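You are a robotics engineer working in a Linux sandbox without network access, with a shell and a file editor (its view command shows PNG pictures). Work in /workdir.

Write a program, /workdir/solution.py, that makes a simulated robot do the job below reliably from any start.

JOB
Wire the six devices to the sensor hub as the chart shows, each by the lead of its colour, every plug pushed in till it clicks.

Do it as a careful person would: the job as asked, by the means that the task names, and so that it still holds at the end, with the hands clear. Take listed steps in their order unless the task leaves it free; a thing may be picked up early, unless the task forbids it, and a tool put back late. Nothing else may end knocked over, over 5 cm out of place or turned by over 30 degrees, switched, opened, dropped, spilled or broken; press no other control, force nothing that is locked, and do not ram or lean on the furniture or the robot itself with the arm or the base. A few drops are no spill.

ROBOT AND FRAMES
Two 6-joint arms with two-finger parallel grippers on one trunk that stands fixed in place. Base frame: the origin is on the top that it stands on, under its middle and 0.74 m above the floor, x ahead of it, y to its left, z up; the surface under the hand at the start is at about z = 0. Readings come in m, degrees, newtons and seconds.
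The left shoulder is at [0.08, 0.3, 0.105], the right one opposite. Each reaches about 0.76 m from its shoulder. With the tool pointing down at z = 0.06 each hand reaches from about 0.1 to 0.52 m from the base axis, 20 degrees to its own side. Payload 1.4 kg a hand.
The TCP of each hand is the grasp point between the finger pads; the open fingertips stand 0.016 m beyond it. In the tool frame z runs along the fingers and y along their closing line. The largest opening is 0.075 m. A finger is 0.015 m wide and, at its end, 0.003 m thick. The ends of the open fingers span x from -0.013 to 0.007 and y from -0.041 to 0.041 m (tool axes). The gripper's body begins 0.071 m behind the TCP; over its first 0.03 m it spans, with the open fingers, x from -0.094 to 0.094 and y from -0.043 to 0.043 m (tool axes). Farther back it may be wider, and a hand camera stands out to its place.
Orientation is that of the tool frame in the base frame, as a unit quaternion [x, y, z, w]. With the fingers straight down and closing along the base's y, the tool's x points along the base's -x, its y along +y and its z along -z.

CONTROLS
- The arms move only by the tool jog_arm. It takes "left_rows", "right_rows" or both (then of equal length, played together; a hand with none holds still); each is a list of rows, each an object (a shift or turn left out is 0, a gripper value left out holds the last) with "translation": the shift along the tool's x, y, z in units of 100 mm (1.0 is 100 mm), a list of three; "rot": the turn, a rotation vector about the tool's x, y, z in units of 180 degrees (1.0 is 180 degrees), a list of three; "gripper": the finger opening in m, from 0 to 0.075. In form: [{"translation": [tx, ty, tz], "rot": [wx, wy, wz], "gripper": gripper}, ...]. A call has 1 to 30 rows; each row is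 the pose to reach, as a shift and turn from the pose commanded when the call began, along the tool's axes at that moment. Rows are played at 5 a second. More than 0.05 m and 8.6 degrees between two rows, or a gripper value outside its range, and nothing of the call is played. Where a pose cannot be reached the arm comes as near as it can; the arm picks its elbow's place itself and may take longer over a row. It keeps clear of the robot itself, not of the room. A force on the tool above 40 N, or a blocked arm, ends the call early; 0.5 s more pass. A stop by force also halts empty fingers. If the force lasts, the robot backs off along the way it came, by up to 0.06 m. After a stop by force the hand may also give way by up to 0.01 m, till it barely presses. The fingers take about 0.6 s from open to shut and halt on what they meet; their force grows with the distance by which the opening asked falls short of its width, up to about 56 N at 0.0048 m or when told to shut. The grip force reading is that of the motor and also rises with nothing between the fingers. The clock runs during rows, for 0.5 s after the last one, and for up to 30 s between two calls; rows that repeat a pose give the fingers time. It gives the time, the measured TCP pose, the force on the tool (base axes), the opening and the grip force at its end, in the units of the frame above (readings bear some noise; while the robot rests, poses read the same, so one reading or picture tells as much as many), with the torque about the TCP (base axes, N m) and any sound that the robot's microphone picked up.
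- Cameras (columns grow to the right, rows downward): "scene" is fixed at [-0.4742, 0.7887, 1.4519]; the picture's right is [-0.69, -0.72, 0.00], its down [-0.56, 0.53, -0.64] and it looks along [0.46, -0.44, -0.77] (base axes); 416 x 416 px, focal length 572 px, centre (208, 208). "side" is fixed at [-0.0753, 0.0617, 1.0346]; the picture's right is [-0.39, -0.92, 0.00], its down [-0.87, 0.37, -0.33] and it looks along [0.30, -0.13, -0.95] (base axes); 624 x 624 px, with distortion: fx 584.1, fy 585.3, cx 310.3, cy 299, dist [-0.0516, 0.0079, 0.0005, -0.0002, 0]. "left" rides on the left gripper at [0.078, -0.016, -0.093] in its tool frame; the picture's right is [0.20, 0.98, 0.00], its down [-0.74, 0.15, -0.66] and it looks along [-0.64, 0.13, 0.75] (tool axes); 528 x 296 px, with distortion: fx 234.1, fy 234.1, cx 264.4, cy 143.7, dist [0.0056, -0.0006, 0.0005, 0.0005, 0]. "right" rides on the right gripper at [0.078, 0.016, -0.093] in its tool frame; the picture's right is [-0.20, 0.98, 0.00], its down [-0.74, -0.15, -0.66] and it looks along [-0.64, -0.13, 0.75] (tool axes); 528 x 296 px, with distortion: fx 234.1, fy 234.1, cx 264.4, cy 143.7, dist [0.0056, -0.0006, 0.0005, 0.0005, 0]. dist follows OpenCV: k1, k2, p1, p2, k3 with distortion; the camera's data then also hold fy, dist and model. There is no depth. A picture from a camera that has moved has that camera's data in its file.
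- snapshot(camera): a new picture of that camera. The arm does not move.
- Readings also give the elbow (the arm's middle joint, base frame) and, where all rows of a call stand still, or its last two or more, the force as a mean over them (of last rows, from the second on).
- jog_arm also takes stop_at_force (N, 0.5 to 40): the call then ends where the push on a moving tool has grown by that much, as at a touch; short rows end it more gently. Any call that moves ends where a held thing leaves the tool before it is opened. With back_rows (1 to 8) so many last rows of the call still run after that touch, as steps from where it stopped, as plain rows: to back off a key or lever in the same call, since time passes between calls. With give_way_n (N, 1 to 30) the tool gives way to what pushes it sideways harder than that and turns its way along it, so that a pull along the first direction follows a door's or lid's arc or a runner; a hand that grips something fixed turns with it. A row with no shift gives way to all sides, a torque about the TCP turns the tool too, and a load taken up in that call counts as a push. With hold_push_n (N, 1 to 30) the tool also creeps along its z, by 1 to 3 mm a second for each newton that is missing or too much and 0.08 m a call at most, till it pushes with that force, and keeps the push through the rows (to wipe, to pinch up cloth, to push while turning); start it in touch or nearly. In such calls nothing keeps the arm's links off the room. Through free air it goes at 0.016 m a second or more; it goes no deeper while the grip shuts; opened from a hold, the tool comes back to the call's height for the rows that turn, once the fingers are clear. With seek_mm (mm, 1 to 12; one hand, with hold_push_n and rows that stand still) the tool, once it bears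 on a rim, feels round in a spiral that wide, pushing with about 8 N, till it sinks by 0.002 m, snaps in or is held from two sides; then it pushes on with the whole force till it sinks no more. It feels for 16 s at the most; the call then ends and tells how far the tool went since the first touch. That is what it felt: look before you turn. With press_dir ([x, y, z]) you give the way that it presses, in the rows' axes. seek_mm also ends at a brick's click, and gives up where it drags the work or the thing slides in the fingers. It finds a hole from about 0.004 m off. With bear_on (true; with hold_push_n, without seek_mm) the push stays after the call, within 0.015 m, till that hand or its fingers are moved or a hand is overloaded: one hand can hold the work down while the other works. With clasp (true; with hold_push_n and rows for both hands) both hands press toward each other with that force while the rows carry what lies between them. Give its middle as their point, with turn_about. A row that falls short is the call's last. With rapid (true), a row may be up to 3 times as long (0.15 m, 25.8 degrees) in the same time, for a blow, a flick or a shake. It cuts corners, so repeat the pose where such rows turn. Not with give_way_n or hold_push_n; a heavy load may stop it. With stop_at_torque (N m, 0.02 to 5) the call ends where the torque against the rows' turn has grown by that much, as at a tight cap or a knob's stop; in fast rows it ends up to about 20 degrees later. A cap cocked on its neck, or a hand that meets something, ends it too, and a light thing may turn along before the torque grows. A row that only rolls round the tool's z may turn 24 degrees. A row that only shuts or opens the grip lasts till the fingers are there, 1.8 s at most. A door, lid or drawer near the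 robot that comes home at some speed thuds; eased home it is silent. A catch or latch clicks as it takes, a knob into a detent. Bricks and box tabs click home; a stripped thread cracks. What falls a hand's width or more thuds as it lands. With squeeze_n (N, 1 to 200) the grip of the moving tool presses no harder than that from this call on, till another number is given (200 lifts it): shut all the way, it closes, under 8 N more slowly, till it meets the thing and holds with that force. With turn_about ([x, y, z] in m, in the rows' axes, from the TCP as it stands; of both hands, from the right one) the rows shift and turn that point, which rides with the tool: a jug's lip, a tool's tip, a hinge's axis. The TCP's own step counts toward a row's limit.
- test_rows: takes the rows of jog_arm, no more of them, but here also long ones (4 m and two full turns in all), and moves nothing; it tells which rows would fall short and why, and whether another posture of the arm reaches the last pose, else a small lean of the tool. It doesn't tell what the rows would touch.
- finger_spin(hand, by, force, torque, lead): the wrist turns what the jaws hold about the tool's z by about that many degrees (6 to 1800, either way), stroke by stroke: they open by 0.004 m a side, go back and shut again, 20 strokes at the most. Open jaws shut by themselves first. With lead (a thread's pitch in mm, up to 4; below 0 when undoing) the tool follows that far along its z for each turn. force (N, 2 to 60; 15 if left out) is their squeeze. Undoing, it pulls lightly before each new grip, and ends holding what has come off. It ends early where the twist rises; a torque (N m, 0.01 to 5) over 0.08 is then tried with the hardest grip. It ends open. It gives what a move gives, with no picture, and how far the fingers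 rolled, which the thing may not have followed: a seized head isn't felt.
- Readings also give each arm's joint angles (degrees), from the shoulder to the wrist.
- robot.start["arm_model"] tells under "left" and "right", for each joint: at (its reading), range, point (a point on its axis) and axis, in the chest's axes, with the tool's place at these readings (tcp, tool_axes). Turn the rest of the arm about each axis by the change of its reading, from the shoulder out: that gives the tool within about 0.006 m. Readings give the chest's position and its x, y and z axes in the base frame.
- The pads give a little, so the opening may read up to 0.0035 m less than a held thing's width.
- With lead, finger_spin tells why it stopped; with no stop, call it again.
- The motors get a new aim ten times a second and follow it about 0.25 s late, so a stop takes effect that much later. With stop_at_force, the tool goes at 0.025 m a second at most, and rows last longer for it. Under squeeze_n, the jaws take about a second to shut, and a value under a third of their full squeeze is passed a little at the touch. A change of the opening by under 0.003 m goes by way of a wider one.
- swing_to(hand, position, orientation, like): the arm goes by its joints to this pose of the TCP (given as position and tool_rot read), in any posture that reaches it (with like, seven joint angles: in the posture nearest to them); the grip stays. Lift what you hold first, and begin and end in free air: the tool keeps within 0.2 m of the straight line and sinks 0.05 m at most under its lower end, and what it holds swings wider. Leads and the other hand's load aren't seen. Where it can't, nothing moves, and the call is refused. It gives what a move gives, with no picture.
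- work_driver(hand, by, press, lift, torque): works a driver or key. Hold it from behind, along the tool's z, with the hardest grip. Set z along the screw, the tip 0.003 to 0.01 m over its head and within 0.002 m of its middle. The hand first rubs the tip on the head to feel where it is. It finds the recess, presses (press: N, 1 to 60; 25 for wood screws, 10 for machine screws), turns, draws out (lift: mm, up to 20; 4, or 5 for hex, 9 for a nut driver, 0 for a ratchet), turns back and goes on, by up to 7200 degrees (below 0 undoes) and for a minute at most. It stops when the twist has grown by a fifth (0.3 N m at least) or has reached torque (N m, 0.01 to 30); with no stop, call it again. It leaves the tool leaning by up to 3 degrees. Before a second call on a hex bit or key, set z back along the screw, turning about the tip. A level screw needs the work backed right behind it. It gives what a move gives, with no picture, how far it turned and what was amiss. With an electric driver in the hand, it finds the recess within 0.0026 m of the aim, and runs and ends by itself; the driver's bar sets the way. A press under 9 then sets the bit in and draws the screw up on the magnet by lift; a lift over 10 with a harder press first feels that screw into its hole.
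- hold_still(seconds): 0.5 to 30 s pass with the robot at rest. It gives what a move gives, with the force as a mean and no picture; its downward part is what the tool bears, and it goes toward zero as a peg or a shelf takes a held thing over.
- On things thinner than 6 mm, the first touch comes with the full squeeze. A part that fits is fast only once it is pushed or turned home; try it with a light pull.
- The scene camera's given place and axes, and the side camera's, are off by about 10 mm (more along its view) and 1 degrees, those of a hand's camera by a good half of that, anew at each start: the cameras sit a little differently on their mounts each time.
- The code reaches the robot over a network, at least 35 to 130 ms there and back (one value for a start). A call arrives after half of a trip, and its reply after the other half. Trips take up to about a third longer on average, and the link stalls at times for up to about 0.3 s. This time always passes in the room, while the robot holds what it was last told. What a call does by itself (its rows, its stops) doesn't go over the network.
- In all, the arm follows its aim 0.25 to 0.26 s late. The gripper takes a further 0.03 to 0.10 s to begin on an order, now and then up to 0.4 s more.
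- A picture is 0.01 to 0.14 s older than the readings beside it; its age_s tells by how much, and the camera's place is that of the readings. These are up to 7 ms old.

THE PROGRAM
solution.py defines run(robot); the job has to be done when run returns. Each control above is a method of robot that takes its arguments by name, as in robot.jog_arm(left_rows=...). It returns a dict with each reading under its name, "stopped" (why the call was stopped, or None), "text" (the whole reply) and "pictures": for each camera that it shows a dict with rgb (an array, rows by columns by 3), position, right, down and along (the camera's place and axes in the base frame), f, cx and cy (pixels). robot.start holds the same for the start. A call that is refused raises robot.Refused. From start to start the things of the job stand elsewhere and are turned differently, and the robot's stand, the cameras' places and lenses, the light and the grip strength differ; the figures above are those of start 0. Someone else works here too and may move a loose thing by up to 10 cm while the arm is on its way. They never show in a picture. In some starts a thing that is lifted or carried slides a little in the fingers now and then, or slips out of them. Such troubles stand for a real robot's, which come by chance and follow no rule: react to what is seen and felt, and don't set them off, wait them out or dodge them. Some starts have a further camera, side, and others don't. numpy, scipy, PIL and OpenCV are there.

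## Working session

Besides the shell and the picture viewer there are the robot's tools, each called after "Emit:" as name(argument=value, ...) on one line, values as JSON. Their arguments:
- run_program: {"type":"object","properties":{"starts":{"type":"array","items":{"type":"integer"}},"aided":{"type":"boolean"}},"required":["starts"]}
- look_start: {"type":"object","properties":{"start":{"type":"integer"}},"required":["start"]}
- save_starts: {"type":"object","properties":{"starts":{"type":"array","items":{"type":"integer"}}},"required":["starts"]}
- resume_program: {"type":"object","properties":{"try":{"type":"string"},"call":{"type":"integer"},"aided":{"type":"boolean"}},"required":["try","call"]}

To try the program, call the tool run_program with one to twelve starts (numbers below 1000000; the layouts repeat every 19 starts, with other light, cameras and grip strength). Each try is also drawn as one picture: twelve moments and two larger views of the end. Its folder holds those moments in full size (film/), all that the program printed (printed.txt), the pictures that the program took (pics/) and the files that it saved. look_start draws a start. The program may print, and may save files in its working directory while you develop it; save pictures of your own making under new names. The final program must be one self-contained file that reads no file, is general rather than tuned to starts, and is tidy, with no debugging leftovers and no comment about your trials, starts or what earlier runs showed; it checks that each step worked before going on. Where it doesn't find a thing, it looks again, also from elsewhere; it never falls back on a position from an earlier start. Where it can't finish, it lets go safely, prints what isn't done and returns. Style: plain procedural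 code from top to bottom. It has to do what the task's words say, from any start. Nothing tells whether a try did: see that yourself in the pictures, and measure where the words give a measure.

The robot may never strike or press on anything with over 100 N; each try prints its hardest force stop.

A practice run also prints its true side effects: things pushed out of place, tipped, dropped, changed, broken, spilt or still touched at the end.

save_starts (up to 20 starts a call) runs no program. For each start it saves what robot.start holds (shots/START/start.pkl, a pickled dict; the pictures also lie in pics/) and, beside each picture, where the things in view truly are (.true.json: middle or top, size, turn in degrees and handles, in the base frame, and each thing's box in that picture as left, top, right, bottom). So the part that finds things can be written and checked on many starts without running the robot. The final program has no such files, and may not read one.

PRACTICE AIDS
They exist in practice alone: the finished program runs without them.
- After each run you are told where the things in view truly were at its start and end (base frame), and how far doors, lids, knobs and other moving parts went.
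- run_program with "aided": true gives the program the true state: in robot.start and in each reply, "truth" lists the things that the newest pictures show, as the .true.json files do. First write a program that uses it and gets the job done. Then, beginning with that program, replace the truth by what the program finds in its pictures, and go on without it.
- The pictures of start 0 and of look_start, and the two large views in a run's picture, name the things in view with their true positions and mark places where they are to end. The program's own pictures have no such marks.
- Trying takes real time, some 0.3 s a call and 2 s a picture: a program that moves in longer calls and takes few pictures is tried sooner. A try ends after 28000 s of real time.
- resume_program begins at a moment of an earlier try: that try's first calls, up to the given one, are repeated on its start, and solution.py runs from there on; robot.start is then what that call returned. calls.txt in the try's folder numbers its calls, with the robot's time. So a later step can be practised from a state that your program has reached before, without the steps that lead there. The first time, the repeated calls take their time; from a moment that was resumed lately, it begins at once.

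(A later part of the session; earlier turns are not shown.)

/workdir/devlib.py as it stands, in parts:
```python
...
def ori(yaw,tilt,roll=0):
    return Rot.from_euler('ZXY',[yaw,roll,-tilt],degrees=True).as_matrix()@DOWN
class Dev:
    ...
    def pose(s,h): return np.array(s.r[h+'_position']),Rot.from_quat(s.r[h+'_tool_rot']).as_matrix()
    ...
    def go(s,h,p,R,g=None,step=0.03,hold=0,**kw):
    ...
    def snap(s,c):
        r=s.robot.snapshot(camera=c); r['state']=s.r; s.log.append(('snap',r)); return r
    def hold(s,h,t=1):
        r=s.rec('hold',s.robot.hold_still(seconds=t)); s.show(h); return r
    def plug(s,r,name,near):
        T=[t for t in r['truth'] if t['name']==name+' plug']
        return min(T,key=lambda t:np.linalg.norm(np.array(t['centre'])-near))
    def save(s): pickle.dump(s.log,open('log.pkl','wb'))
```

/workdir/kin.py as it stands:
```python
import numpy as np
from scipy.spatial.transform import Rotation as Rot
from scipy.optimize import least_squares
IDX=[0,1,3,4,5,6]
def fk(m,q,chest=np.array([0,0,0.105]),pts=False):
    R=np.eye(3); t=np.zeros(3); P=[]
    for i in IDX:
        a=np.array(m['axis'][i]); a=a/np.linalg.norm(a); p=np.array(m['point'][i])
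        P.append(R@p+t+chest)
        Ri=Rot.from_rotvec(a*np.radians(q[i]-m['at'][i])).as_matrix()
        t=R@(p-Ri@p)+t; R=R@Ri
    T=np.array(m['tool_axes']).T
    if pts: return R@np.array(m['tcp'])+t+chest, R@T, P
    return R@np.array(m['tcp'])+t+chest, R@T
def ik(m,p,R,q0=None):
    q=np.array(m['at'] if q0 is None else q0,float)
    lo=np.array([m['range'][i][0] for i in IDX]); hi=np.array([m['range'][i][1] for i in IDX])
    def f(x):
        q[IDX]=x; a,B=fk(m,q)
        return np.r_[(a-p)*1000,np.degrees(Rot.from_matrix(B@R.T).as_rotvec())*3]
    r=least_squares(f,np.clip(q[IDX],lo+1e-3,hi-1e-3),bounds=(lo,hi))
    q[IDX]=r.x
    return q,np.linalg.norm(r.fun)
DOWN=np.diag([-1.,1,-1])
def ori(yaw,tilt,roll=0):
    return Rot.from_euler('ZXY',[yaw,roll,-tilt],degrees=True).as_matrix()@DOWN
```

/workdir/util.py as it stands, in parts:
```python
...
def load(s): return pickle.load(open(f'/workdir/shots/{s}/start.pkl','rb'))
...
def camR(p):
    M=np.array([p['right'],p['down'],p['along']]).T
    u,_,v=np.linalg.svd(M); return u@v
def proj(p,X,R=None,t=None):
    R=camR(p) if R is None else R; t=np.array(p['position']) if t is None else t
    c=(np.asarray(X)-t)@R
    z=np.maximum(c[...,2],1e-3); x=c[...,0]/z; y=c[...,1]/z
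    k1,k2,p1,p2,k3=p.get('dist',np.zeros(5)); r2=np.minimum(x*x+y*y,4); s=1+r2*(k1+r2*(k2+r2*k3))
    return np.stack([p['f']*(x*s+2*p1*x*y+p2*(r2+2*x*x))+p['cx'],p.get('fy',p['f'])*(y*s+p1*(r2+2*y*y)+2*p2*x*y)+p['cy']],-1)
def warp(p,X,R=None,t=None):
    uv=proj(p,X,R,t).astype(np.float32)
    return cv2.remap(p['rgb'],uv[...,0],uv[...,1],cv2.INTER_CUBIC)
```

View /workdir/v/z.png

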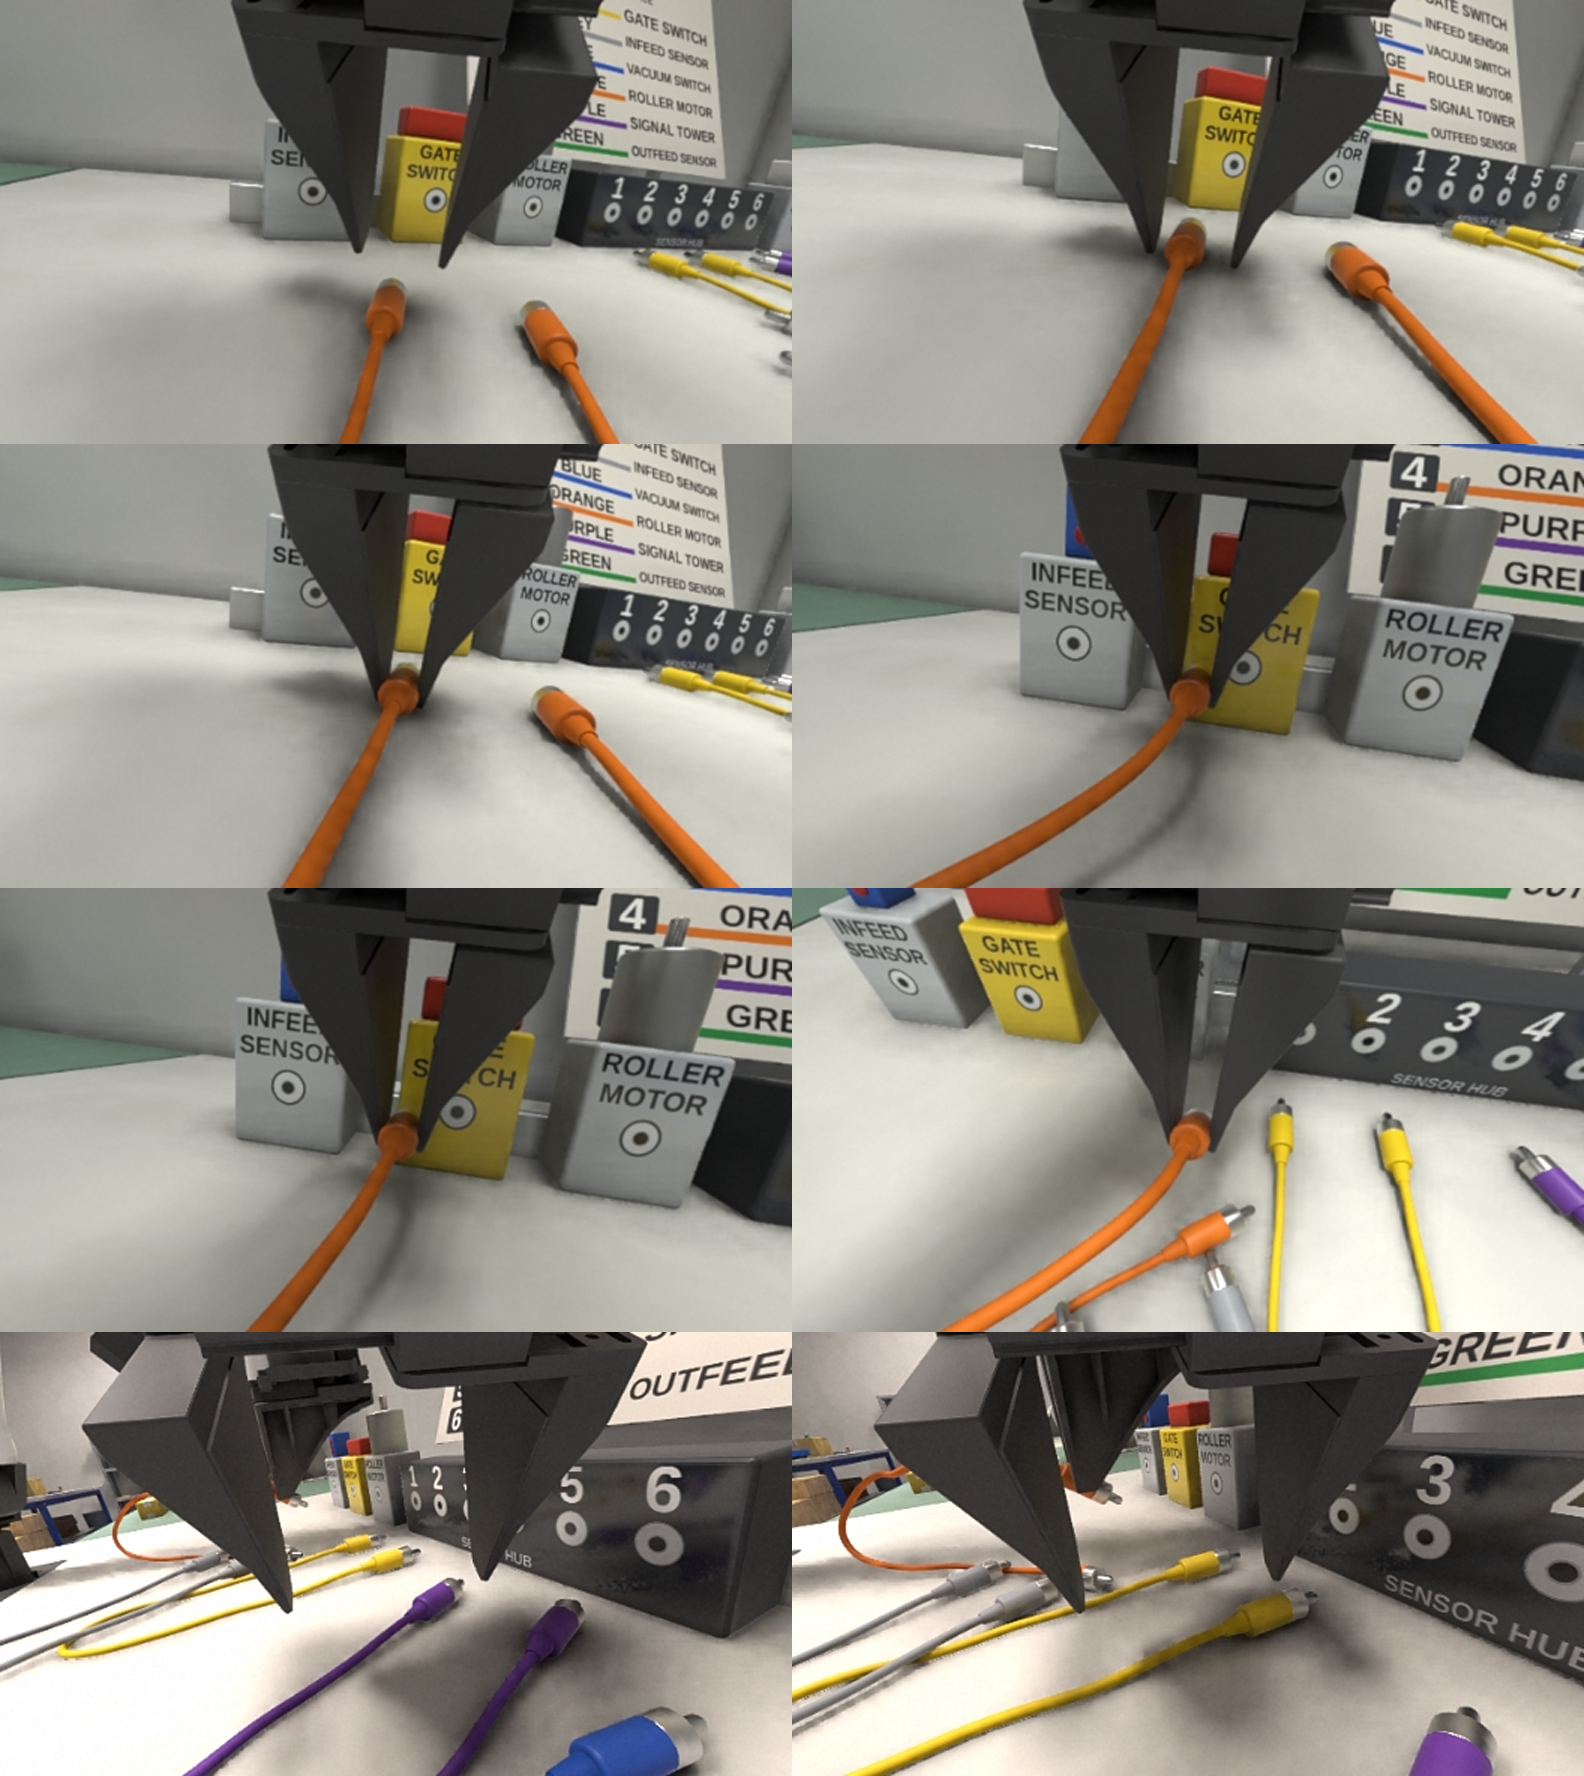

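View /workdir/v/z2.png

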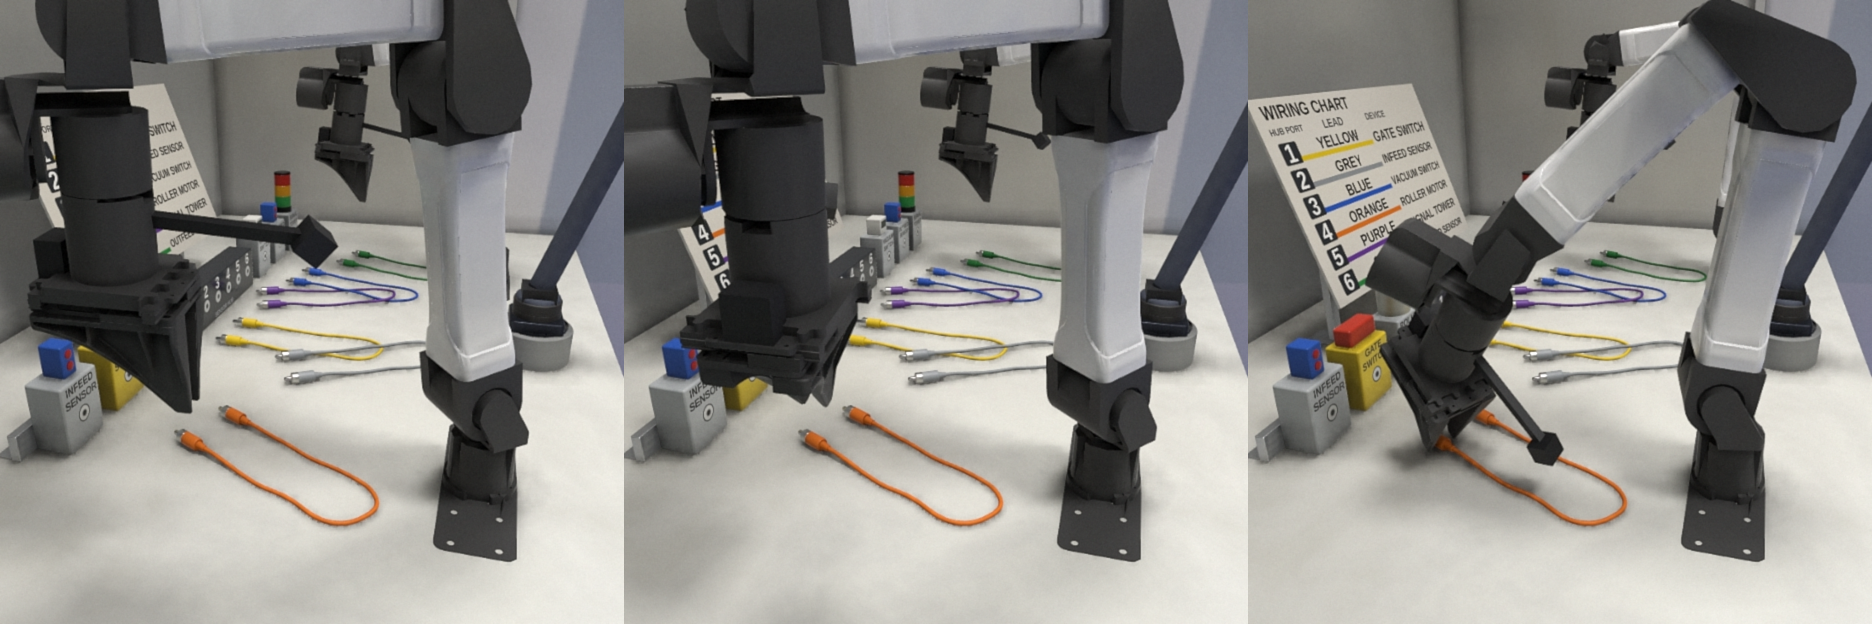

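```bash
cd /workdir
cat > vis.py <<'E'
from util import *
from scipy import ndimage as ndi
def ring_template(mm):
    n=int(round(10.5/mm)); r=np.hypot(*np.mgrid[-n:n+1,-n:n+1])*mm
    T=np.clip((r-3.2)/1.2+.5,0,1)*np.clip((8.4-r)/1.2+.5,0,1)
    return T.astype(np.float32),(r<9.6).astype(np.float32)
def ncc(g,T,M):
    T0=(T-(T*M).sum()/M.sum())*M; T0/=np.linalg.norm(T0)
    num=cv2.filter2D(g,-1,T0); m=cv2.filter2D(g,-1,M); v=cv2.filter2D(g*g,-1,M)-m*m/M.sum()
    return num/np.sqrt(np.maximum(v,0)+M.sum()*25)
def sockets(p,xf=0.48,R=None,t=None,thr=0.62):
    mm=0.75
    ys=np.arange(0.55,-0.55,-mm*1e-3); zs=np.arange(0.085,-0.015,-mm*1e-3)
    y,z=np.meshgrid(ys,zs); X=np.stack([y*0+xf,y,z],-1)
    g=warp(p,X,R,t).astype(np.float32).mean(2)
    S=np.max([ncc(g,*ring_template(mm*s)) for s in (0.85,0.93,1,1.08,1.17)],0)
    out=[]
    for i,j in zip(*np.nonzero((S>thr)&(S==ndi.maximum_filter(S,21)))):
        if not(0<i<len(zs)-1 and 0<j<len(ys)-1): continue
        di=(S[i-1,j]-S[i+1,j])/(2*(S[i-1,j]-2*S[i,j]+S[i+1,j])); dj=(S[i,j-1]-S[i,j+1])/(2*(S[i,j-1]-2*S[i,j]+S[i,j+1]))
        Q=X[i,j]-np.array([0,dj,di])*mm*1e-3
        out.append((Q,proj(p,Q,R,t),S[i,j]))
    return sorted(out,key=lambda o:-o[0][1])
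if __name__=='__main__':
  for run in ('002','003'):
    L=pickle.load(open(f'runs/{run}_start8/log.pkl','rb'))
    for k,(t,r) in enumerate(L):
        for c,p in r['pictures'].items():
            if c in('left','right'): print(k,c,' '.join('%.0f,%.0f(%.2f)'%(Q[1]*1e3,Q[2]*1e3,s) for Q,uv,s in sockets(p,thr=0.55)))
E
python3 vis.py
```

```text
0 right -101,58(0.65) -103,40(0.90) -143,58(0.62) -144,39(0.92) -321,37(0.83) -411,36(0.84)
0 left 347,24(0.82) 253,26(0.86) 164,27(0.81) 80,28(0.89)
2 left 352,26(0.82) 259,26(0.85) 81,24(0.91) 42,24(0.91) 2,24(0.89)
5 right -16,46(0.91) -58,45(0.92) -98,64(0.68) -99,45(0.91) -230,44(0.86) -319,43(0.85)
7 left 354,25(0.82) 261,24(0.85) 84,21(0.92) 44,20(0.91) 4,19(0.92)
9 left 172,32(0.80) 81,32(0.90) -80,31(0.91) -80,50(0.69) -119,31(0.88) -119,50(0.63)
11 left 372,35(0.77) 81,36(0.90) 39,36(0.90) 39,62(0.57) -3,36(0.91) -4,55(0.55) -210,36(0.81)
13 left 364,37(0.83) 261,40(0.84) 70,45(0.92) 29,71(0.56) 29,46(0.93) -12,46(0.60) -91,67(0.66) -92,49(0.91) -130,50(0.91) -130,68(0.58)
15 left 352,35(0.85) 161,37(0.87) 32,39(0.93) -7,40(0.94) -46,41(0.93)
17 left 341,33(0.86) 163,34(0.87)
20 left 252,33(0.88) 166,34(0.89)
23 left 253,33(0.89) 167,34(0.89)
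27 right -19,42(0.63) -60,42(0.94) -101,42(0.90) -233,41(0.84) -323,40(0.83)
29 right 78,48(0.92) -90,41(0.93) -90,60(0.73) -132,39(0.94) -133,58(0.69) -223,35(0.83)
31 right 174,49(0.83) -2,39(0.93) -45,36(0.92) -87,34(0.92) -88,54(0.70) -130,32(0.92) -131,51(0.71) -315,21(0.84) -407,16(0.77)
33 right 80,54(0.94) -4,49(0.93) -5,69(0.56) -47,47(0.93) -89,45(0.92) -90,64(0.69) -223,37(0.89) -315,32(0.85) -407,27(0.82)
35 right -4,72(0.55) -4,53(0.93) -47,51(0.96) -132,48(0.95) -132,68(0.68) -222,45(0.85) -312,42(0.89) -401,38(0.84)
37 right -138,67(0.69) -139,48(0.95) -320,48(0.87)
40 right -142,67(0.66) -143,48(0.92) -233,48(0.91) -413,47(0.87)
43 right -142,67(0.67) -143,48(0.93) -233,47(0.92) -413,47(0.87)
48 right 103,51(0.84) 58,49(0.86) 14,68(0.55) 13,48(0.87) -30,47(0.63) -119,44(0.92) -119,64(0.75) -213,41(0.90)
51 right 96,52(0.81) 55,77(0.56) 53,50(0.85) 9,49(0.87) -121,64(0.75) -121,44(0.93) -214,41(0.91)
0 right -101,58(0.65) -103,40(0.90) -143,58(0.62) -144,39(0.92) -321,37(0.83) -411,36(0.84)
0 left 347,24(0.82) 253,26(0.86) 164,27(0.81) 80,28(0.89)
8 left 164,27(0.79) 79,29(0.89) 40,29(0.90) 2,30(0.87) -36,30(0.86) -72,50(0.58) -73,31(0.85) -110,31(0.84) -188,32(0.63)
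10 left 338,31(0.91) 248,32(0.87) 161,32(0.84) 79,33(0.89) 41,33(0.89) 5,33(0.90) -31,33(0.89) -65,52(0.59) -67,34(0.87) -101,34(0.86)
12 left 248,32(0.88) 162,32(0.87) 79,32(0.89) 42,32(0.88) 5,32(0.88) -31,32(0.88) -65,51(0.59) -66,32(0.88) -100,33(0.86)
18 left 248,30(0.87) 161,30(0.85) 78,30(0.90) 41,30(0.90) 4,30(0.89) -32,30(0.89) -66,48(0.59) -67,29(0.87) -102,30(0.86)
22 left 339,31(0.67) 162,31(0.85) 79,31(0.90) 42,31(0.88) 5,31(0.89) -31,31(0.88) -65,49(0.58) -66,31(0.85) -100,31(0.84)
23 left 339,31(0.67) 162,31(0.85) 79,31(0.90) 42,31(0.89) 5,31(0.89) -31,31(0.88) -65,49(0.58) -66,31(0.86) -100,31(0.84)
25 left 339,31(0.91) 161,33(0.85) 79,33(0.89) 41,34(0.88) 5,34(0.89) -31,34(0.86) -65,53(0.58) -67,35(0.88) -101,35(0.87)
28 left 251,35(0.94)
30 left 342,35(0.88) 247,35(0.65) 160,37(0.87)
32 left 352,34(0.86) 252,36(0.90) 157,37(0.63) 71,39(0.96) 32,40(0.91)
34 left 341,35(0.89) 247,36(0.86) 160,37(0.91)
36 left 343,32(0.88) 249,34(0.89) 161,35(0.88)
38 left 341,35(0.89) 247,37(0.93) 159,39(0.90)
40 left 262,34(0.88) 161,37(0.87) 26,66(0.55) 25,41(0.93) -15,42(0.94) -54,43(0.93) -92,44(0.93)
42 left 261,33(0.90) 160,36(0.84) 26,40(0.94) -14,42(0.94) -53,43(0.93) -90,63(0.63) -91,44(0.92) -127,45(0.80)
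44 left 361,33(0.85) 260,33(0.87) 30,32(0.92) 30,58(0.56) -10,32(0.94) -50,32(0.93)
46 right 204,58(0.56) 106,54(0.84) 61,52(0.91) -74,67(0.69) -74,46(0.93) -119,44(0.94) -120,64(0.74)
48 right 297,60(0.65) 200,54(0.82) 56,45(0.93) 10,42(0.93) 10,62(0.58) 10,71(0.57) -34,39(0.57)
```

```bash
cd /workdir; cat > ba1.py <<'E'
from vis import *; from kin import *
import sys
nom=np.array([342,252,162,78,38,-2,-42,-82,-122,-206,-296,-386])*1e-3
V=[]; H=[]
for run in ('002','003'):
    L=pickle.load(open(f'runs/{run}_start8/log.pkl','rb')); AM=L[0][1]['arm_model']
    st=None
    for k,(t,r) in enumerate(L):
        if 'left_position' in r: st=r
        for c,p in r['pictures'].items():
            if c in('left','right'):
                d=sockets(p,thr=0.77)
                if run=='003' and k>=46 or run=='002' and k>=48: 
                    idx=[int(np.argmin(abs(nom-(Q[1]*0.92-0.015)))) for Q,_,_ in d]
                else: idx=[int(np.argmin(abs(nom-(Q[1]*0.97+(0.003 if c=='right' else 0))))) for Q,_,_ in d]
                pt=np.array(st[c+'_position']); Rt=Rot.from_quat(st[c+'_tool_rot']).as_matrix()
                V.append(dict(c=c,p=p,idx=idx,uv=np.array([u for _,u,_ in d]),q=np.array(st[c+'_joint angles']),pt=pt,Rt=Rt,k=(run,k)))
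                if run=='003' and 22<=k<=44:
                    T=min([t for t in r['truth'] if t['name']=='orange plug'],key=lambda t:np.linalg.norm(t['centre']-pt)); H.append((V[-1],T))
pickle.dump((V,H,AM),open('ba1.pkl','wb'))
for v in V[::4]:
    a,B=fk(AM[v['c']],v['q']); print(v['c'],(a-v['pt'])*1e3,np.degrees(Rot.from_matrix(B@v['Rt'].T).as_rotvec()),v['Rt'].T@(v['p']['position']-v['pt']),np.degrees(Rot.from_matrix(v['Rt'].T@camR(v['p'])).as_rotvec()))
E
python3 ba1.py
cat > ba2.py <<'E'
from util import *; from kin import *
V,H,AM=pickle.load(open('ba1.pkl','rb'))
def axes(m,q):
    R=np.eye(3); t=np.zeros(3); P=[];A=[]
    for i in IDX:
        a=np.array(m['axis'][i]); a=a/np.linalg.norm(a); p=np.array(m['point'][i])
        P.append(R@p+t+[0,0,.105]); A.append(R@a)
        Ri=Rot.from_rotvec(a*np.radians(q[i]-m['at'][i])).as_matrix()
        t=R@(p-Ri@p)+t; R=R@Ri
    return np.array(P),np.array(A)
for v in V: v['P'],v['A']=axes(AM[v['c']],v['q'])
def tool(v,a):
    dq=a[6:12].copy()
    com=v['P'][5]+v['Rt']@[0,0,0.04]
    lev=np.einsum('ij,ij->i',np.cross(com-v['P'],[0,0,-1]),v['A'])
    dq+=a[12:18]*lev/0.3
    w=dq@v['A']+v['Rt']@a[18:21]; d=(dq[:,None]*np.cross(v['A'],v['pt']-v['P'])).sum(0)+v['Rt']@a[21:24]+a[24:27]
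    w=w+a[27:30]
    return v['pt']+d,Rot.from_rotvec(w).as_matrix()@v['Rt']
def cam(v,a):
    p,R=tool(v,a); Rc=v['Rt'].T@camR(v['p']); tc=v['Rt'].T@(v['p']['position']-v['pt'])
    return R@Rot.from_rotvec(a[3:6]).as_matrix()@Rc,p+R@(tc+a[:3])
N=30
def fit(sig,name):
    def res(x,parts=False):
        a={'left':x[:N]*sig,'right':x[N:2*N]*sig}; g=x[2*N:]
        S=np.stack([g[0]+g[1]*g[3:15],g[3:15],g[2]+0*g[3:15]],1)
        r=[(proj(v['p'],S[v['idx']],*cam(v,a[v['c']]))-v['uv']).ravel() for v in V if len(v['idx'])]
        h=[];ha=[]
        for v,T in H:
            p,R=tool(v,a['left']); h.append((p+R@g[15:18]-T['centre'])*1e3)
            d=R@Rot.from_euler('zy',g[18:20]).apply([-0.819,0,0.574]); ha.append([np.degrees(np.arctan2(d[1],d[0]))-T['yaw']-90,np.degrees(np.arccos(-d[2]))-T['tilt']])
        if parts: return r,np.array(h),np.array(ha)
        return np.r_[np.concatenate(r)/0.4,np.ravel(h)/0.4,np.ravel(ha)/0.4,x[:2*N]]
    nom=np.array([342,252,162,78,38,-2,-42,-82,-122,-206,-296,-386])*1e-3
    o=least_squares(res,np.r_[np.zeros(2*N),0.48,0,0.032,nom,0,0,0.01,0,0],loss='soft_l1',x_scale='jac',max_nfev=25)
    r,h,ha=res(o.x,True); print('==',name,'px rms',np.sqrt(np.mean(np.concatenate(r)**2)).round(2),'med',np.median(abs(np.concatenate(r))).round(2),'hand',h.std(0),ha.std(0))
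    g=o.x[2*N:]; print('x0,yaw,z',g[:3],'dy',np.diff(g[3:15]).round(4),g[3],g[15:])
    for k in (0,1):
        a=o.x[k*N:k*N+N]*sig; print(' cam',(a[:3]*1e3).round(1),np.degrees(a[3:6]).round(1),'dq',np.degrees(a[6:12]).round(1),'flex',np.degrees(a[12:18]).round(1),'tool',np.degrees(a[18:21]).round(1),(a[21:24]*1e3).round(1),'w',(a[24:27]*1e3).round(1),np.degrees(a[27:30]).round(1))
    return r
d=np.radians
def S(dq=0,fl=0,tr=0,tt=0,wt=0,wr=0): return np.r_[[.004]*3,[d(.5)]*3,[d(dq)]*6,[d(fl)]*6,[d(tr)]*3,[tt]*3,[wt]*3,[d(wr)]*3]
fit(S(tr=3,tt=.003),'tool')
fit(S(dq=2),'dq')
fit(S(dq=2,tr=3,tt=.003),'dq+tool')
r=fit(S(dq=2,fl=1,tr=3,tt=.003),'dq+tool+flex')
print([ (v['k'][1],abs(x).max().round(1)) for v,x in zip([v for v in V if len(v['idx'])],r) if abs(x).max()>1])
fit(S(dq=2,fl=1,tr=3,tt=.003,wt=.005,wr=1),'all')
E
time python3 ba2.py
```

```text
right [-0.1117  0.2576  0.1745] [ 0.0471 -0.0507  0.0613] [ 0.0781  0.0159 -0.0941] [-29.5593 -36.1904  96.7518]
left [-0.1661  0.0483  0.0354] [0.0744 0.0076 0.0301] [ 0.0788 -0.0165 -0.094 ] [-34.3197 -27.9406  74.7393]
left [ 0.0604  0.2685 -0.0672] [-0.0335 -0.0617 -0.0002] [ 0.079  -0.0164 -0.0942] [-34.1977 -28.1204  74.6592]
right [ 0.132  -0.0587 -0.2405] [ 0.0168  0.0192 -0.1421] [ 0.0784  0.0149 -0.0935] [-29.4689 -36.0273  96.5631]
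right [ 0.0928  0.1105 -0.1898] [-0.0394  0.0728 -0.112 ] [ 0.0773  0.0155 -0.0938] [-29.7986 -35.9425  96.5014]
right [-0.2464 -0.1996 -0.1142] [-0.0515  0.0253 -0.0594] [ 0.0775  0.0159 -0.093 ] [-29.7707 -36.0817  96.3044]
left [0.1988 0.1182 0.4734] [ 0.1063 -0.0477 -0.0946] [ 0.0779 -0.0172 -0.0946] [-34.3685 -27.926   74.7339]
left [-0.2299 -0.0782 -0.1201] [ 0.0162  0.0983 -0.0156] [ 0.0776 -0.0174 -0.0944] [-34.3004 -27.9222  74.6467]
left [-0.121   0.3266 -0.1068] [0.0215 0.0631 0.0816] [ 0.0783 -0.0171 -0.0947] [-34.3713 -27.8495  74.6647]
left [-0.0926 -0.3358  0.1412] [-0.1069 -0.0288 -0.0183] [ 0.0784 -0.017  -0.0946] [-34.3564 -27.9188  74.5624]
right [ 0.123  -0.2692 -0.3385] [ 0.0783  0.0445 -0.0789] [ 0.0776  0.0165 -0.094 ] [-29.5888 -36.1728  96.8309]
== tool px rms 3.69 med 1.21 hand [0.9992 0.7974 1.6363] [0.94   0.7271]
x0,yaw,z [ 0.4732 -0.0079  0.0359] dy [-0.0896 -0.0908 -0.0898 -0.0435 -0.0427 -0.0432 -0.044  -0.0439 -0.0939 -0.0929 -0.0959] 0.3542369167998307 [-0.0014 -0.0052  0.0113 -0.0128  0.0448]
 cam [ 5.2 14.6 -1.9] [-0.  -0.1 -0. ] dq [ 0. -0.  0. -0. -0. -0.] flex [0. 0. 0. 0. 0. 0.] tool [ 2.6 -1.2  3. ] [ 2.   5.6 -0.8] w [-0.  0. -0.] [-0.  0.  0.]
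 cam [14.7  1.3 -0.6] [-0.  -0.1 -0. ] dq [ 0.  0. -0. -0. -0. -0.] flex [-0.  0.  0.  0. -0. -0.] tool [ 0.6 -0.4 -0.4] [ 3.1  0.7 -0.3] w [-0. -0. -0.] [-0.  0.  0.]
== dq px rms 2.4 med 0.6 hand [1.1922 0.6039 0.7544] [0.9391 0.3314]
x0,yaw,z [0.4658 0.0059 0.0329] dy [-0.0895 -0.0901 -0.0899 -0.0426 -0.0426 -0.0423 -0.0433 -0.0409 -0.0917 -0.0922 -0.0956] 0.33799828779970986 [-0.0007  0.0039  0.0073 -0.0059  0.0169]
 cam [ 7.9 10.2 -5.3] [0.5 0.1 0.6] dq [-0.1  0.6  0.1 -0.5 -2.3 -3. ] flex [ 0. -0. -0.  0.  0.  0.] tool [-0.  0. -0.] [0. 0. 0.] w [ 0.  0. -0.] [-0.  0. -0.]
 cam [  6.6  -1.8 -12.1] [-0.3  0.2  0. ] dq [-0.6  1.6  0.5  1.4  0.5 -0.6] flex [-0. -0.  0.  0. -0. -0.] tool [ 0. -0.  0.] [ 0. -0.  0.] w [-0. -0.  0.] [-0.  0.  0.]
== dq+tool px rms 2.24 med 0.35 hand [2.0641 0.8484 0.898 ] [0.9799 0.3707]
x0,yaw,z [0.4622 0.0191 0.0272] dy [-0.0902 -0.0905 -0.09   -0.0425 -0.0422 -0.0422 -0.0428 -0.0413 -0.0909 -0.0908 -0.0906] 0.3325322126156002 [-0.0112  0.0006  0.0044 -0.0326 -0.0052]
 cam [ 1.4 -0.6 -4.1] [ 0.  -0.4 -0.1] dq [ 0.3  1.3  0.4 -1.2 -2.4 -3.8] flex [ 0.  0.  0. -0. -0. -0.] tool [ 0.3  1.  -0. ] [ 8.1  5.7 -1.4] w [-0.  0. -0.] [-0. -0. -0.]
 cam [ 9.6 14.3 -2.9] [-0.1 -0.  -0.1] dq [-0.8  1.5  0.9  1.7  0.6 -1. ] flex [-0.  0.  0. -0. -0.  0.] tool [-0.2  0.2  1. ] [ -0.3 -15.4  -4.9] w [ 0. -0.  0.] [-0.  0.  0.]
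== dq+tool+flex px rms 2.28 med 0.38 hand [1.2425 0.5998 0.9321] [0.9513 0.3667]
x0,yaw,z [0.4649 0.0091 0.0298] dy [-0.0899 -0.0902 -0.0895 -0.0426 -0.0419 -0.0408 -0.0439 -0.0417 -0.0909 -0.0909 -0.092 ] 0.3356831604052889 [-0.005   0.0015  0.0081 -0.0091  0.0047]
 cam [ 4.7  3.7 -3.5] [-0.   0.2  0.5] dq [-0.2  0.3  0.2 -0.9 -2.3 -1.8] flex [-0.   0.6  0.2 -0.  -0.1  0. ] tool [0.5 0.5 1.2] [ 2.5  2.8 -3.3] w [ 0. -0.  0.] [0. 0. 0.]
 cam [ 2.1  0.4 -4.3] [ 0.1 -0.1 -0.2] dq [-1.1  1.   0.2  2.1 -0.1 -0.2] flex [-0.   0.3  0.3  1.6 11.6  0. ] tool [ 0.3  0.3 -0.3] [ 1.8  1.  -3.6] w [ 0.  0. -0.] [-0.  0.  0.]
[(0, np.float64(3.2)), (2, np.float64(1.6)), (11, np.float64(1.7)), (13, np.float64(5.7)), (15, np.float64(4.8)), (17, np.float64(4.6)), (27, np.float64(2.3)), (31, np.float64(1.1)), (33, np.float64(1.4)), (35, np.float64(7.6)), (37, np.float64(5.5)), (48, np.float64(2.1)), (51, np.float64(1.8)), (0, np.float64(3.2)), (10, np.float64(15.4)), (12, np.float64(15.5)), (18, np.float64(15.9)), (22, np.float64(15.5)), (23, np.float64(15.5)), (25, np.float64(15.9)), (28, np.float64(2.1)), (32, np.float64(2.1)), (34, np.float64(1.5)), (36, np.float64(1.1)), (38, np.float64(1.6)), (40, np.float64(2.0)), (42, np.float64(2.6)), (44, np.float64(1.7)), (46, np.float64(2.6)), (48, np.float64(3.0))]
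== all px rms 2.24 med 0.37 hand [0.5797 0.4727 0.73  ] [0.8261 0.2482]
x0,yaw,z [ 0.4708 -0.0082  0.0317] dy [-0.0896 -0.0904 -0.0903 -0.0434 -0.0428 -0.0423 -0.0427 -0.0422 -0.0898 -0.0896 -0.0899] 0.33999645678364815 [-0.0043 -0.0021  0.012  -0.0007  0.0099]
 cam [ 3.9  4.1 -0.3] [0.1 0.  0.3] dq [-0.2  0.3  0.  -0.9 -2.  -2.2] flex [-0.   0.3  0.4  1.5  4.   0. ] tool [ 0.6 -0.   1.4] [2.3 2.6 0. ] w [-1.2  2.7  5.5] [-0.3  0.1  0.7]
 cam [ 5.   1.7 -2.6] [-0.  -0.  -0.1] dq [ 0.7  0.8  0.6  2.3  0.4 -0.4] flex [0.  0.3 0.5 0.2 8.1 0. ] tool [ 0.3  0.2 -0.3] [ 0.5 -0.6 -2. ] w [18.  -6.5  5.2] [ 0.6 -0.3 -0.8]
real	0m37.140s
user	0m46.618s
sys	0m0.048s
```

```bash
cd /workdir; python3 - <<'E'
import re
s=open('ba1.py').read()
s=s.replace("                pt=np.array(st","                if len(set(idx))<len(idx) or (run=='003' and 8<=k<=25): idx=[int(np.argmin(abs(np.array([339,248,161,79,41,5,-31,-66,-101,-190])*1e-3-Q[1]))) for Q,_,_ in d]\n                pt=np.array(st")
open('ba1.py','w').write(s)
s=open('ba2.py').read()
s=s.replace("fit(S(tr=3,tt=.003),'tool')\n","").replace("fit(S(dq=2,tr=3,tt=.003),'dq+tool')","").replace("max_nfev=25","max_nfev=40")
s=s.replace("for v in V: v['P']","for v in V:\n    Rc=Rot.from_rotvec(np.radians([-34.33,-27.92,74.66] if v['c']=='left' else [-29.6,-36.1,96.6])).as_matrix(); v['Rt']=camR(v['p'])@Rc.T; v['pt']=v['p']['position']-v['Rt']@[.0782,-.0168 if v['c']=='left' else .016,-.094]\n    v['P']")
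open('ba2.py','w').write(s)
E
python3 ba1.py >/dev/null; python3 ba2.py | sed 's/np.float64//g'
```

```text
== dq px rms 1.1 med 0.35 hand [2.3412 0.7816 0.8781] [0.9699 0.3654]
x0,yaw,z [0.4622 0.0199 0.0276] dy [-0.0902 -0.0906 -0.0901 -0.0426 -0.0423 -0.0423 -0.0425 -0.0418 -0.0905 -0.0907 -0.0903] 0.33214717527986043 [-0.0022  0.0064  0.0036 -0.028   0.012 ]
 cam [ 8.1  5.5 -7.4] [ 0.4  0.6 -0.1] dq [ 0.4  1.3  0.3 -1.2 -2.4 -3.7] flex [-0. -0.  0.  0.  0.  0.] tool [-0. -0. -0.] [ 0. -0. -0.] w [ 0. -0. -0.] [ 0. -0.  0.]
 cam [ 8.8 -2.2 -7.3] [-0.2  0.1  0.3] dq [-0.8  1.4  1.   1.7  0.4 -0.4] flex [-0.  0. -0. -0.  0.  0.] tool [ 0. -0. -0.] [-0. -0.  0.] w [ 0.  0. -0.] [ 0. -0.  0.]
== dq+tool+flex px rms 1.05 med 0.26 hand [1.8833 0.7402 1.0414] [0.9464 0.3311]
x0,yaw,z [0.4643 0.0134 0.026 ] dy [-0.09   -0.0903 -0.0899 -0.0426 -0.0421 -0.0421 -0.0426 -0.042  -0.0907 -0.0915 -0.091 ] 0.33407066069455327 [-0.0095  0.0028  0.003  -0.0295 -0.0012]
 cam [ 2.   2.5 -4.8] [-0.2 -0.1 -0.1] dq [ 0.2  0.8  0.1 -1.2 -2.3 -2.5] flex [ 0.   0.3  0.4  0.2  1.5 -0. ] tool [0.8 0.7 1.2] [5.8 3.2 0.6] w [ 0.  0. -0.] [ 0. -0. -0.]
 cam [10.9  1.3 -2. ] [-0.   0.1 -0. ] dq [-1.   2.3 -1.5  2.5  0.1  0.5] flex [ 0.  -0.3  1.5 -0.   7.  -0. ] tool [ 0.1 -0.  -0.8] [-4.1 -2.8 -3.3] w [ 0. -0.  0.] [-0. -0.  0.]
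[(0, (1.5)), (2, (1.5)), (11, (1.4)), (13, (5.4)), (15, (3.2)), (17, (4.4)), (27, (1.1)), (33, (1.7)), (35, (6.3)), (37, (5.0)), (48, (2.1)), (0, (1.5)), (18, (1.2)), (28, (2.2)), (32, (1.6)), (34, (1.3)), (36, (1.2)), (38, (1.3)), (40, (1.9)), (42, (1.0)), (48, (1.7))]
== all px rms 0.95 med 0.23 hand [0.4176 0.637  0.9416] [0.8225 0.2217]
x0,yaw,z [ 0.4719 -0.0083  0.0328] dy [-0.0895 -0.0904 -0.0906 -0.0426 -0.0426 -0.0424 -0.0426 -0.0425 -0.0905 -0.0898 -0.0901] 0.33869736852860366 [-0.003  -0.001   0.0124 -0.0044  0.004 ]
 cam [ 3.2  2.9 -0.6] [-0.   0.  -0.1] dq [-0.3  1.4 -0.9 -1.  -1.9 -1.9] flex [-0.  -0.   1.3  0.3  3.8 -0. ] tool [0.8 0.3 2.1] [2.2 2.1 0.2] w [-1.4  1.8 10. ] [-0.3 -0.2  0.8]
 cam [ 7.9  2.3 -1.8] [-0.1 -0.  -0. ] dq [ 1.1  1.8  0.3  2.   0.6 -0.1] flex [-0.  -0.2  0.6  0.3  8.2 -0. ] tool [ 0.1  0.1 -1. ] [-0.2 -3.  -0.9] w [17.6 -8.7  9.9] [ 0.6 -0.3 -1.2]
```

```bash
cd /workdir; sed -n 20,30p runs/003_start8/calls.txt; cat devlib.py > solution.py; cat >> solution.py <<'E'
def run(robot):
    D=Dev(robot); h='left'
    D.hold(h,0.5)
    def rep(snap=False):
        r=D.snap(h) if snap else D.r; p,Rm=D.pose(h); t=D.plug(r,'orange',p)
        print('      plug',t['centre'],'in tool',np.round(Rm.T@(np.array(t['centre'])-p)*1e3,1),t['yaw']+90,t['tilt'])
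        return np.array(t['centre'])
    R=ori(3.5,36.5)
    S=np.array([0.471,0.159,0.032])
    off=R@np.array([0.0015,0.0002,0.0107])
    def at(d,y=0,z=0): return S+[d-0.025,y,z]-off
    D.go(h,(0.40,0.25,0.06),R)
    D.go(h,at(-0.03),R,hold=3); rep(True)
    D.go(h,at(-0.01),R,hold=3); rep(True)
    for y,z in [(0.008,0),(0.006,0),(0.004,0),(0.003,0),(0.002,0),(0,0.008),(0,0.005),(0,0.003),(-0.006,0),(-0.004,0),(-0.002,0),(0,-0.006),(0,-0.003)]:
        print('offset',y,z)
        D.go(h,at(-0.008,y,z),R,hold=2); rep()
        D.go(h,at(0.007,y,z),R,step=0.003,hold=2); rep()
        D.go(h,at(-0.008,y,z),R,step=0.005)
    D.go(h,at(-0.008),R,hold=2); rep()
    for d in (0.0,0.004,0.008,0.012,0.016,0.02,0.024):
        D.go(h,at(d),R,step=0.002,hold=2); rep()
    rep(True); D.snap('side')
    D.save()
E
```

```text
20 26.1 s jog_arm
21 28.1 s jog_arm
22 28.2 s snapshot
23 28.4 s snapshot
24 30.0 s jog_arm
25 30.2 s snapshot
26 30.3 s snapshot
27 32.4 s jog_arm
28 32.5 s snapshot
29 34.3 s jog_arm
30 34.5 s snapshot
```

Emit:
resume_program(try="003_start8", call=24, aided=true)

```text
start 8: the program ran to its end; ended at 114 s after 55 calls; force stops 0; side effects: sw orange lead a is still touched; picture: runs/004_start8/film.png
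truly, at the start (base frame, m): grey lead middle [0.19, 0.064, 0.004]; grey plug middle [0.282, 0.151, 0.007], turned -60.0 degrees; grey plug middle [0.313, 0.095, 0.007], turned -63.0 degrees; yellow lead middle [0.29, 0.042, 0.003]; yellow plug middle [0.412, 0.073, 0.007], turned -91.0 degrees; yellow plug middle [0.412, 0.009, 0.007], turned -91.0 degrees; orange lead middle [0.234, 0.338, 0.003]; orange plug middle [0.359, 0.316, 0.007], turned -114.0 degrees; orange plug middle [0.332, 0.258, 0.007], turned -114.0 degrees; blue lead middle [0.265, -0.192, 0.004]; blue plug middle [0.391, -0.184, 0.008], turned -98.0 degrees; blue plug middle [0.379, -0.245, 0.007], turned -101.0 degrees; green lead middle [0.203, -0.311, 0.003]; green plug middle [0.33, -0.313, 0.007], turned -106.0 degrees; green plug middle [0.312, -0.375, 0.007], turned -106.0 degrees; purple lead middle [0.299, -0.145, 0.004]
truly, at the end (base frame, m): grey lead middle [0.19, 0.064, 0.004]; grey plug middle [0.284, 0.149, 0.007], turned -63.0 degrees; grey plug middle [0.313, 0.095, 0.007], turned -62.0 degrees; yellow lead middle [0.29, 0.042, 0.003]; yellow plug middle [0.412, 0.073, 0.007], turned -91.0 degrees; yellow plug middle [0.412, 0.009, 0.007], turned -91.0 degrees; orange lead middle [0.31, 0.187, 0.012]; orange plug middle [0.44, 0.162, 0.031], turned -92.0 degrees; orange plug middle [0.406, 0.134, 0.007], turned -99.0 degrees; blue lead middle [0.265, -0.192, 0.004]; blue plug middle [0.391, -0.184, 0.008], turned -98.0 degrees; blue plug middle [0.379, -0.245, 0.007], turned -101.0 degrees; green lead middle [0.203, -0.311, 0.003]; green plug middle [0.33, -0.313, 0.007], turned -106.0 degrees; green plug middle [0.312, -0.375, 0.007], turned -106.0 degrees; purple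 lead middle [0.299, -0.145, 0.004]
ap 0.0127 56.5 t 90.8
offset 0 -0.006
40 l cmd [0.4329 0.1585 0.0355] err [-2.6  1.4 -0.4] [ 0.2  0.4 -0.4] F [0.6, -1.1, 1.0] gap 0.0127 57.0 t 92.1
      plug [0.435, 0.16, 0.025] in tool [ 2.2 -0.2 10.9] -1.0 89
41 l cmd [0.4479 0.1585 0.0355] err [-8.6  2.4 -0.7] [0.7 1.2 0.1] F [-13.9, 1.7, 5.0] gap 0.0127 57.5 t 94.3
      plug [0.443, 0.161, 0.025] in tool [ 2.6 -0.3 10.1] 0.0 88
42 l cmd [0.4329 0.1585 0.0355] err [-2.5  1.4 -2.6] [ 0.5  0.7 -0.6] F [3.8, -0.5, -0.9] gap 0.0127 56.5 t 95.8
offset 0 -0.003
43 l cmd [0.4329 0.1585 0.0385] err [-2.1  1.  -2.1] [ 0.3  0.3 -0.6] F [0.6, -0.3, -2.5] gap 0.0127 57.2 t 97.0
      plug [0.436, 0.162, 0.025] in tool [ 2.5  2.2 12.3] -1.0 89
44 l cmd [0.4479 0.1585 0.0385] err [-7.1  1.9 -1.5] [ 0.5  1.  -0.2] F [-10.4, 1.5, 2.6] gap 0.0127 56.7 t 99.2
      plug [0.445, 0.16, 0.027] in tool [ 2.4 -0.7 10.6] 0.0 88
45 l cmd [0.4329 0.1585 0.0385] err [-2.8  1.7 -2.6] [ 0.5  1.  -0.7] F [3.0, -1.4, -0.7] gap 0.0127 57.2 t 100.7
46 l cmd [0.4329 0.1585 0.0415] err [-2.1  1.1 -3.2] [ 0.2  0.5 -0.6] F [1.5, 0.0, -2.1] gap 0.0127 56.6 t 101.9
      plug [0.436, 0.161, 0.027] in tool [ 2.4  1.1 12.2] -1.0 89
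47 l cmd [0.4409 0.1585 0.0415] err [-1.   0.3  0.6] [ 0.  -0.2 -0.2] F [-2.8, 2.1, -0.7] gap 0.0127 57.2 t 103.9
      plug [0.444, 0.159, 0.032] in tool [ 2.7 -0.  10.5] 0.0 90
48 l cmd [0.4449 0.1585 0.0415] err [-3.7  0.6 -0.5] [ 0.2  0.4 -0.2] F [-5.0, 1.2, -0.6] gap 0.0127 56.8 t 105.6
      plug [0.445, 0.159, 0.031] in tool [ 2.8 -0.4 10.3] 0.0 89
49 l cmd [0.4489 0.1585 0.0415] err [-7.4  1.8 -2.2] [ 0.4  1.3 -0.1] F [-6.0, 1.2, -0.2] gap 0.0127 57.0 t 107.2
      plug [0.445, 0.16, 0.029] in tool [ 3.1 -0.6 10.4] 0.0 88
50 l cmd [0.4529 0.1585 0.0415] err [-12.2   2.5  -2.2] [ 0.8  2.2 -0.3] F [-14.4, 1.2, 4.8] gap 0.0127 57.0 t 108.8
      plug [0.444, 0.161, 0.029] in tool [ 3.1 -0.4 10.4] -1.0 87
51 l cmd [0.4569 0.1585 0.0415] err [-17.3   3.4  -2.2] [ 1.   3.  -0.5] F [-19.1, 2.1, 9.1] gap 0.0127 56.7 t 110.5
      plug [0.443, 0.161, 0.03] in tool [ 2.3 -1.3  9.6] -1.0 86
52 l cmd [0.4609 0.1585 0.0415] err [-22.1   3.9  -2.1] [ 1.3  4.1 -0.6] F [-27.4, 3.4, 16.0] gap 0.0127 57.1 t 112.1
      plug [0.441, 0.162, 0.03] in tool [ 3.2 -0.8  9.1] -2.0 85
53 l cmd [0.4649 0.1585 0.0415] err [-27.6   4.8  -3.4] [ 1.6  5.4 -0.9] F [-30.3, 3.3, 17.2] gap 0.0127 56.7 t 113.8
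      plug [0.44, 0.162, 0.031] in tool [ 1.4 -1.7  7.4] -2.0 84
      plug [0.44, 0.162, 0.031] in tool [ 1.4 -1.7  7.4] -2.0 84
```

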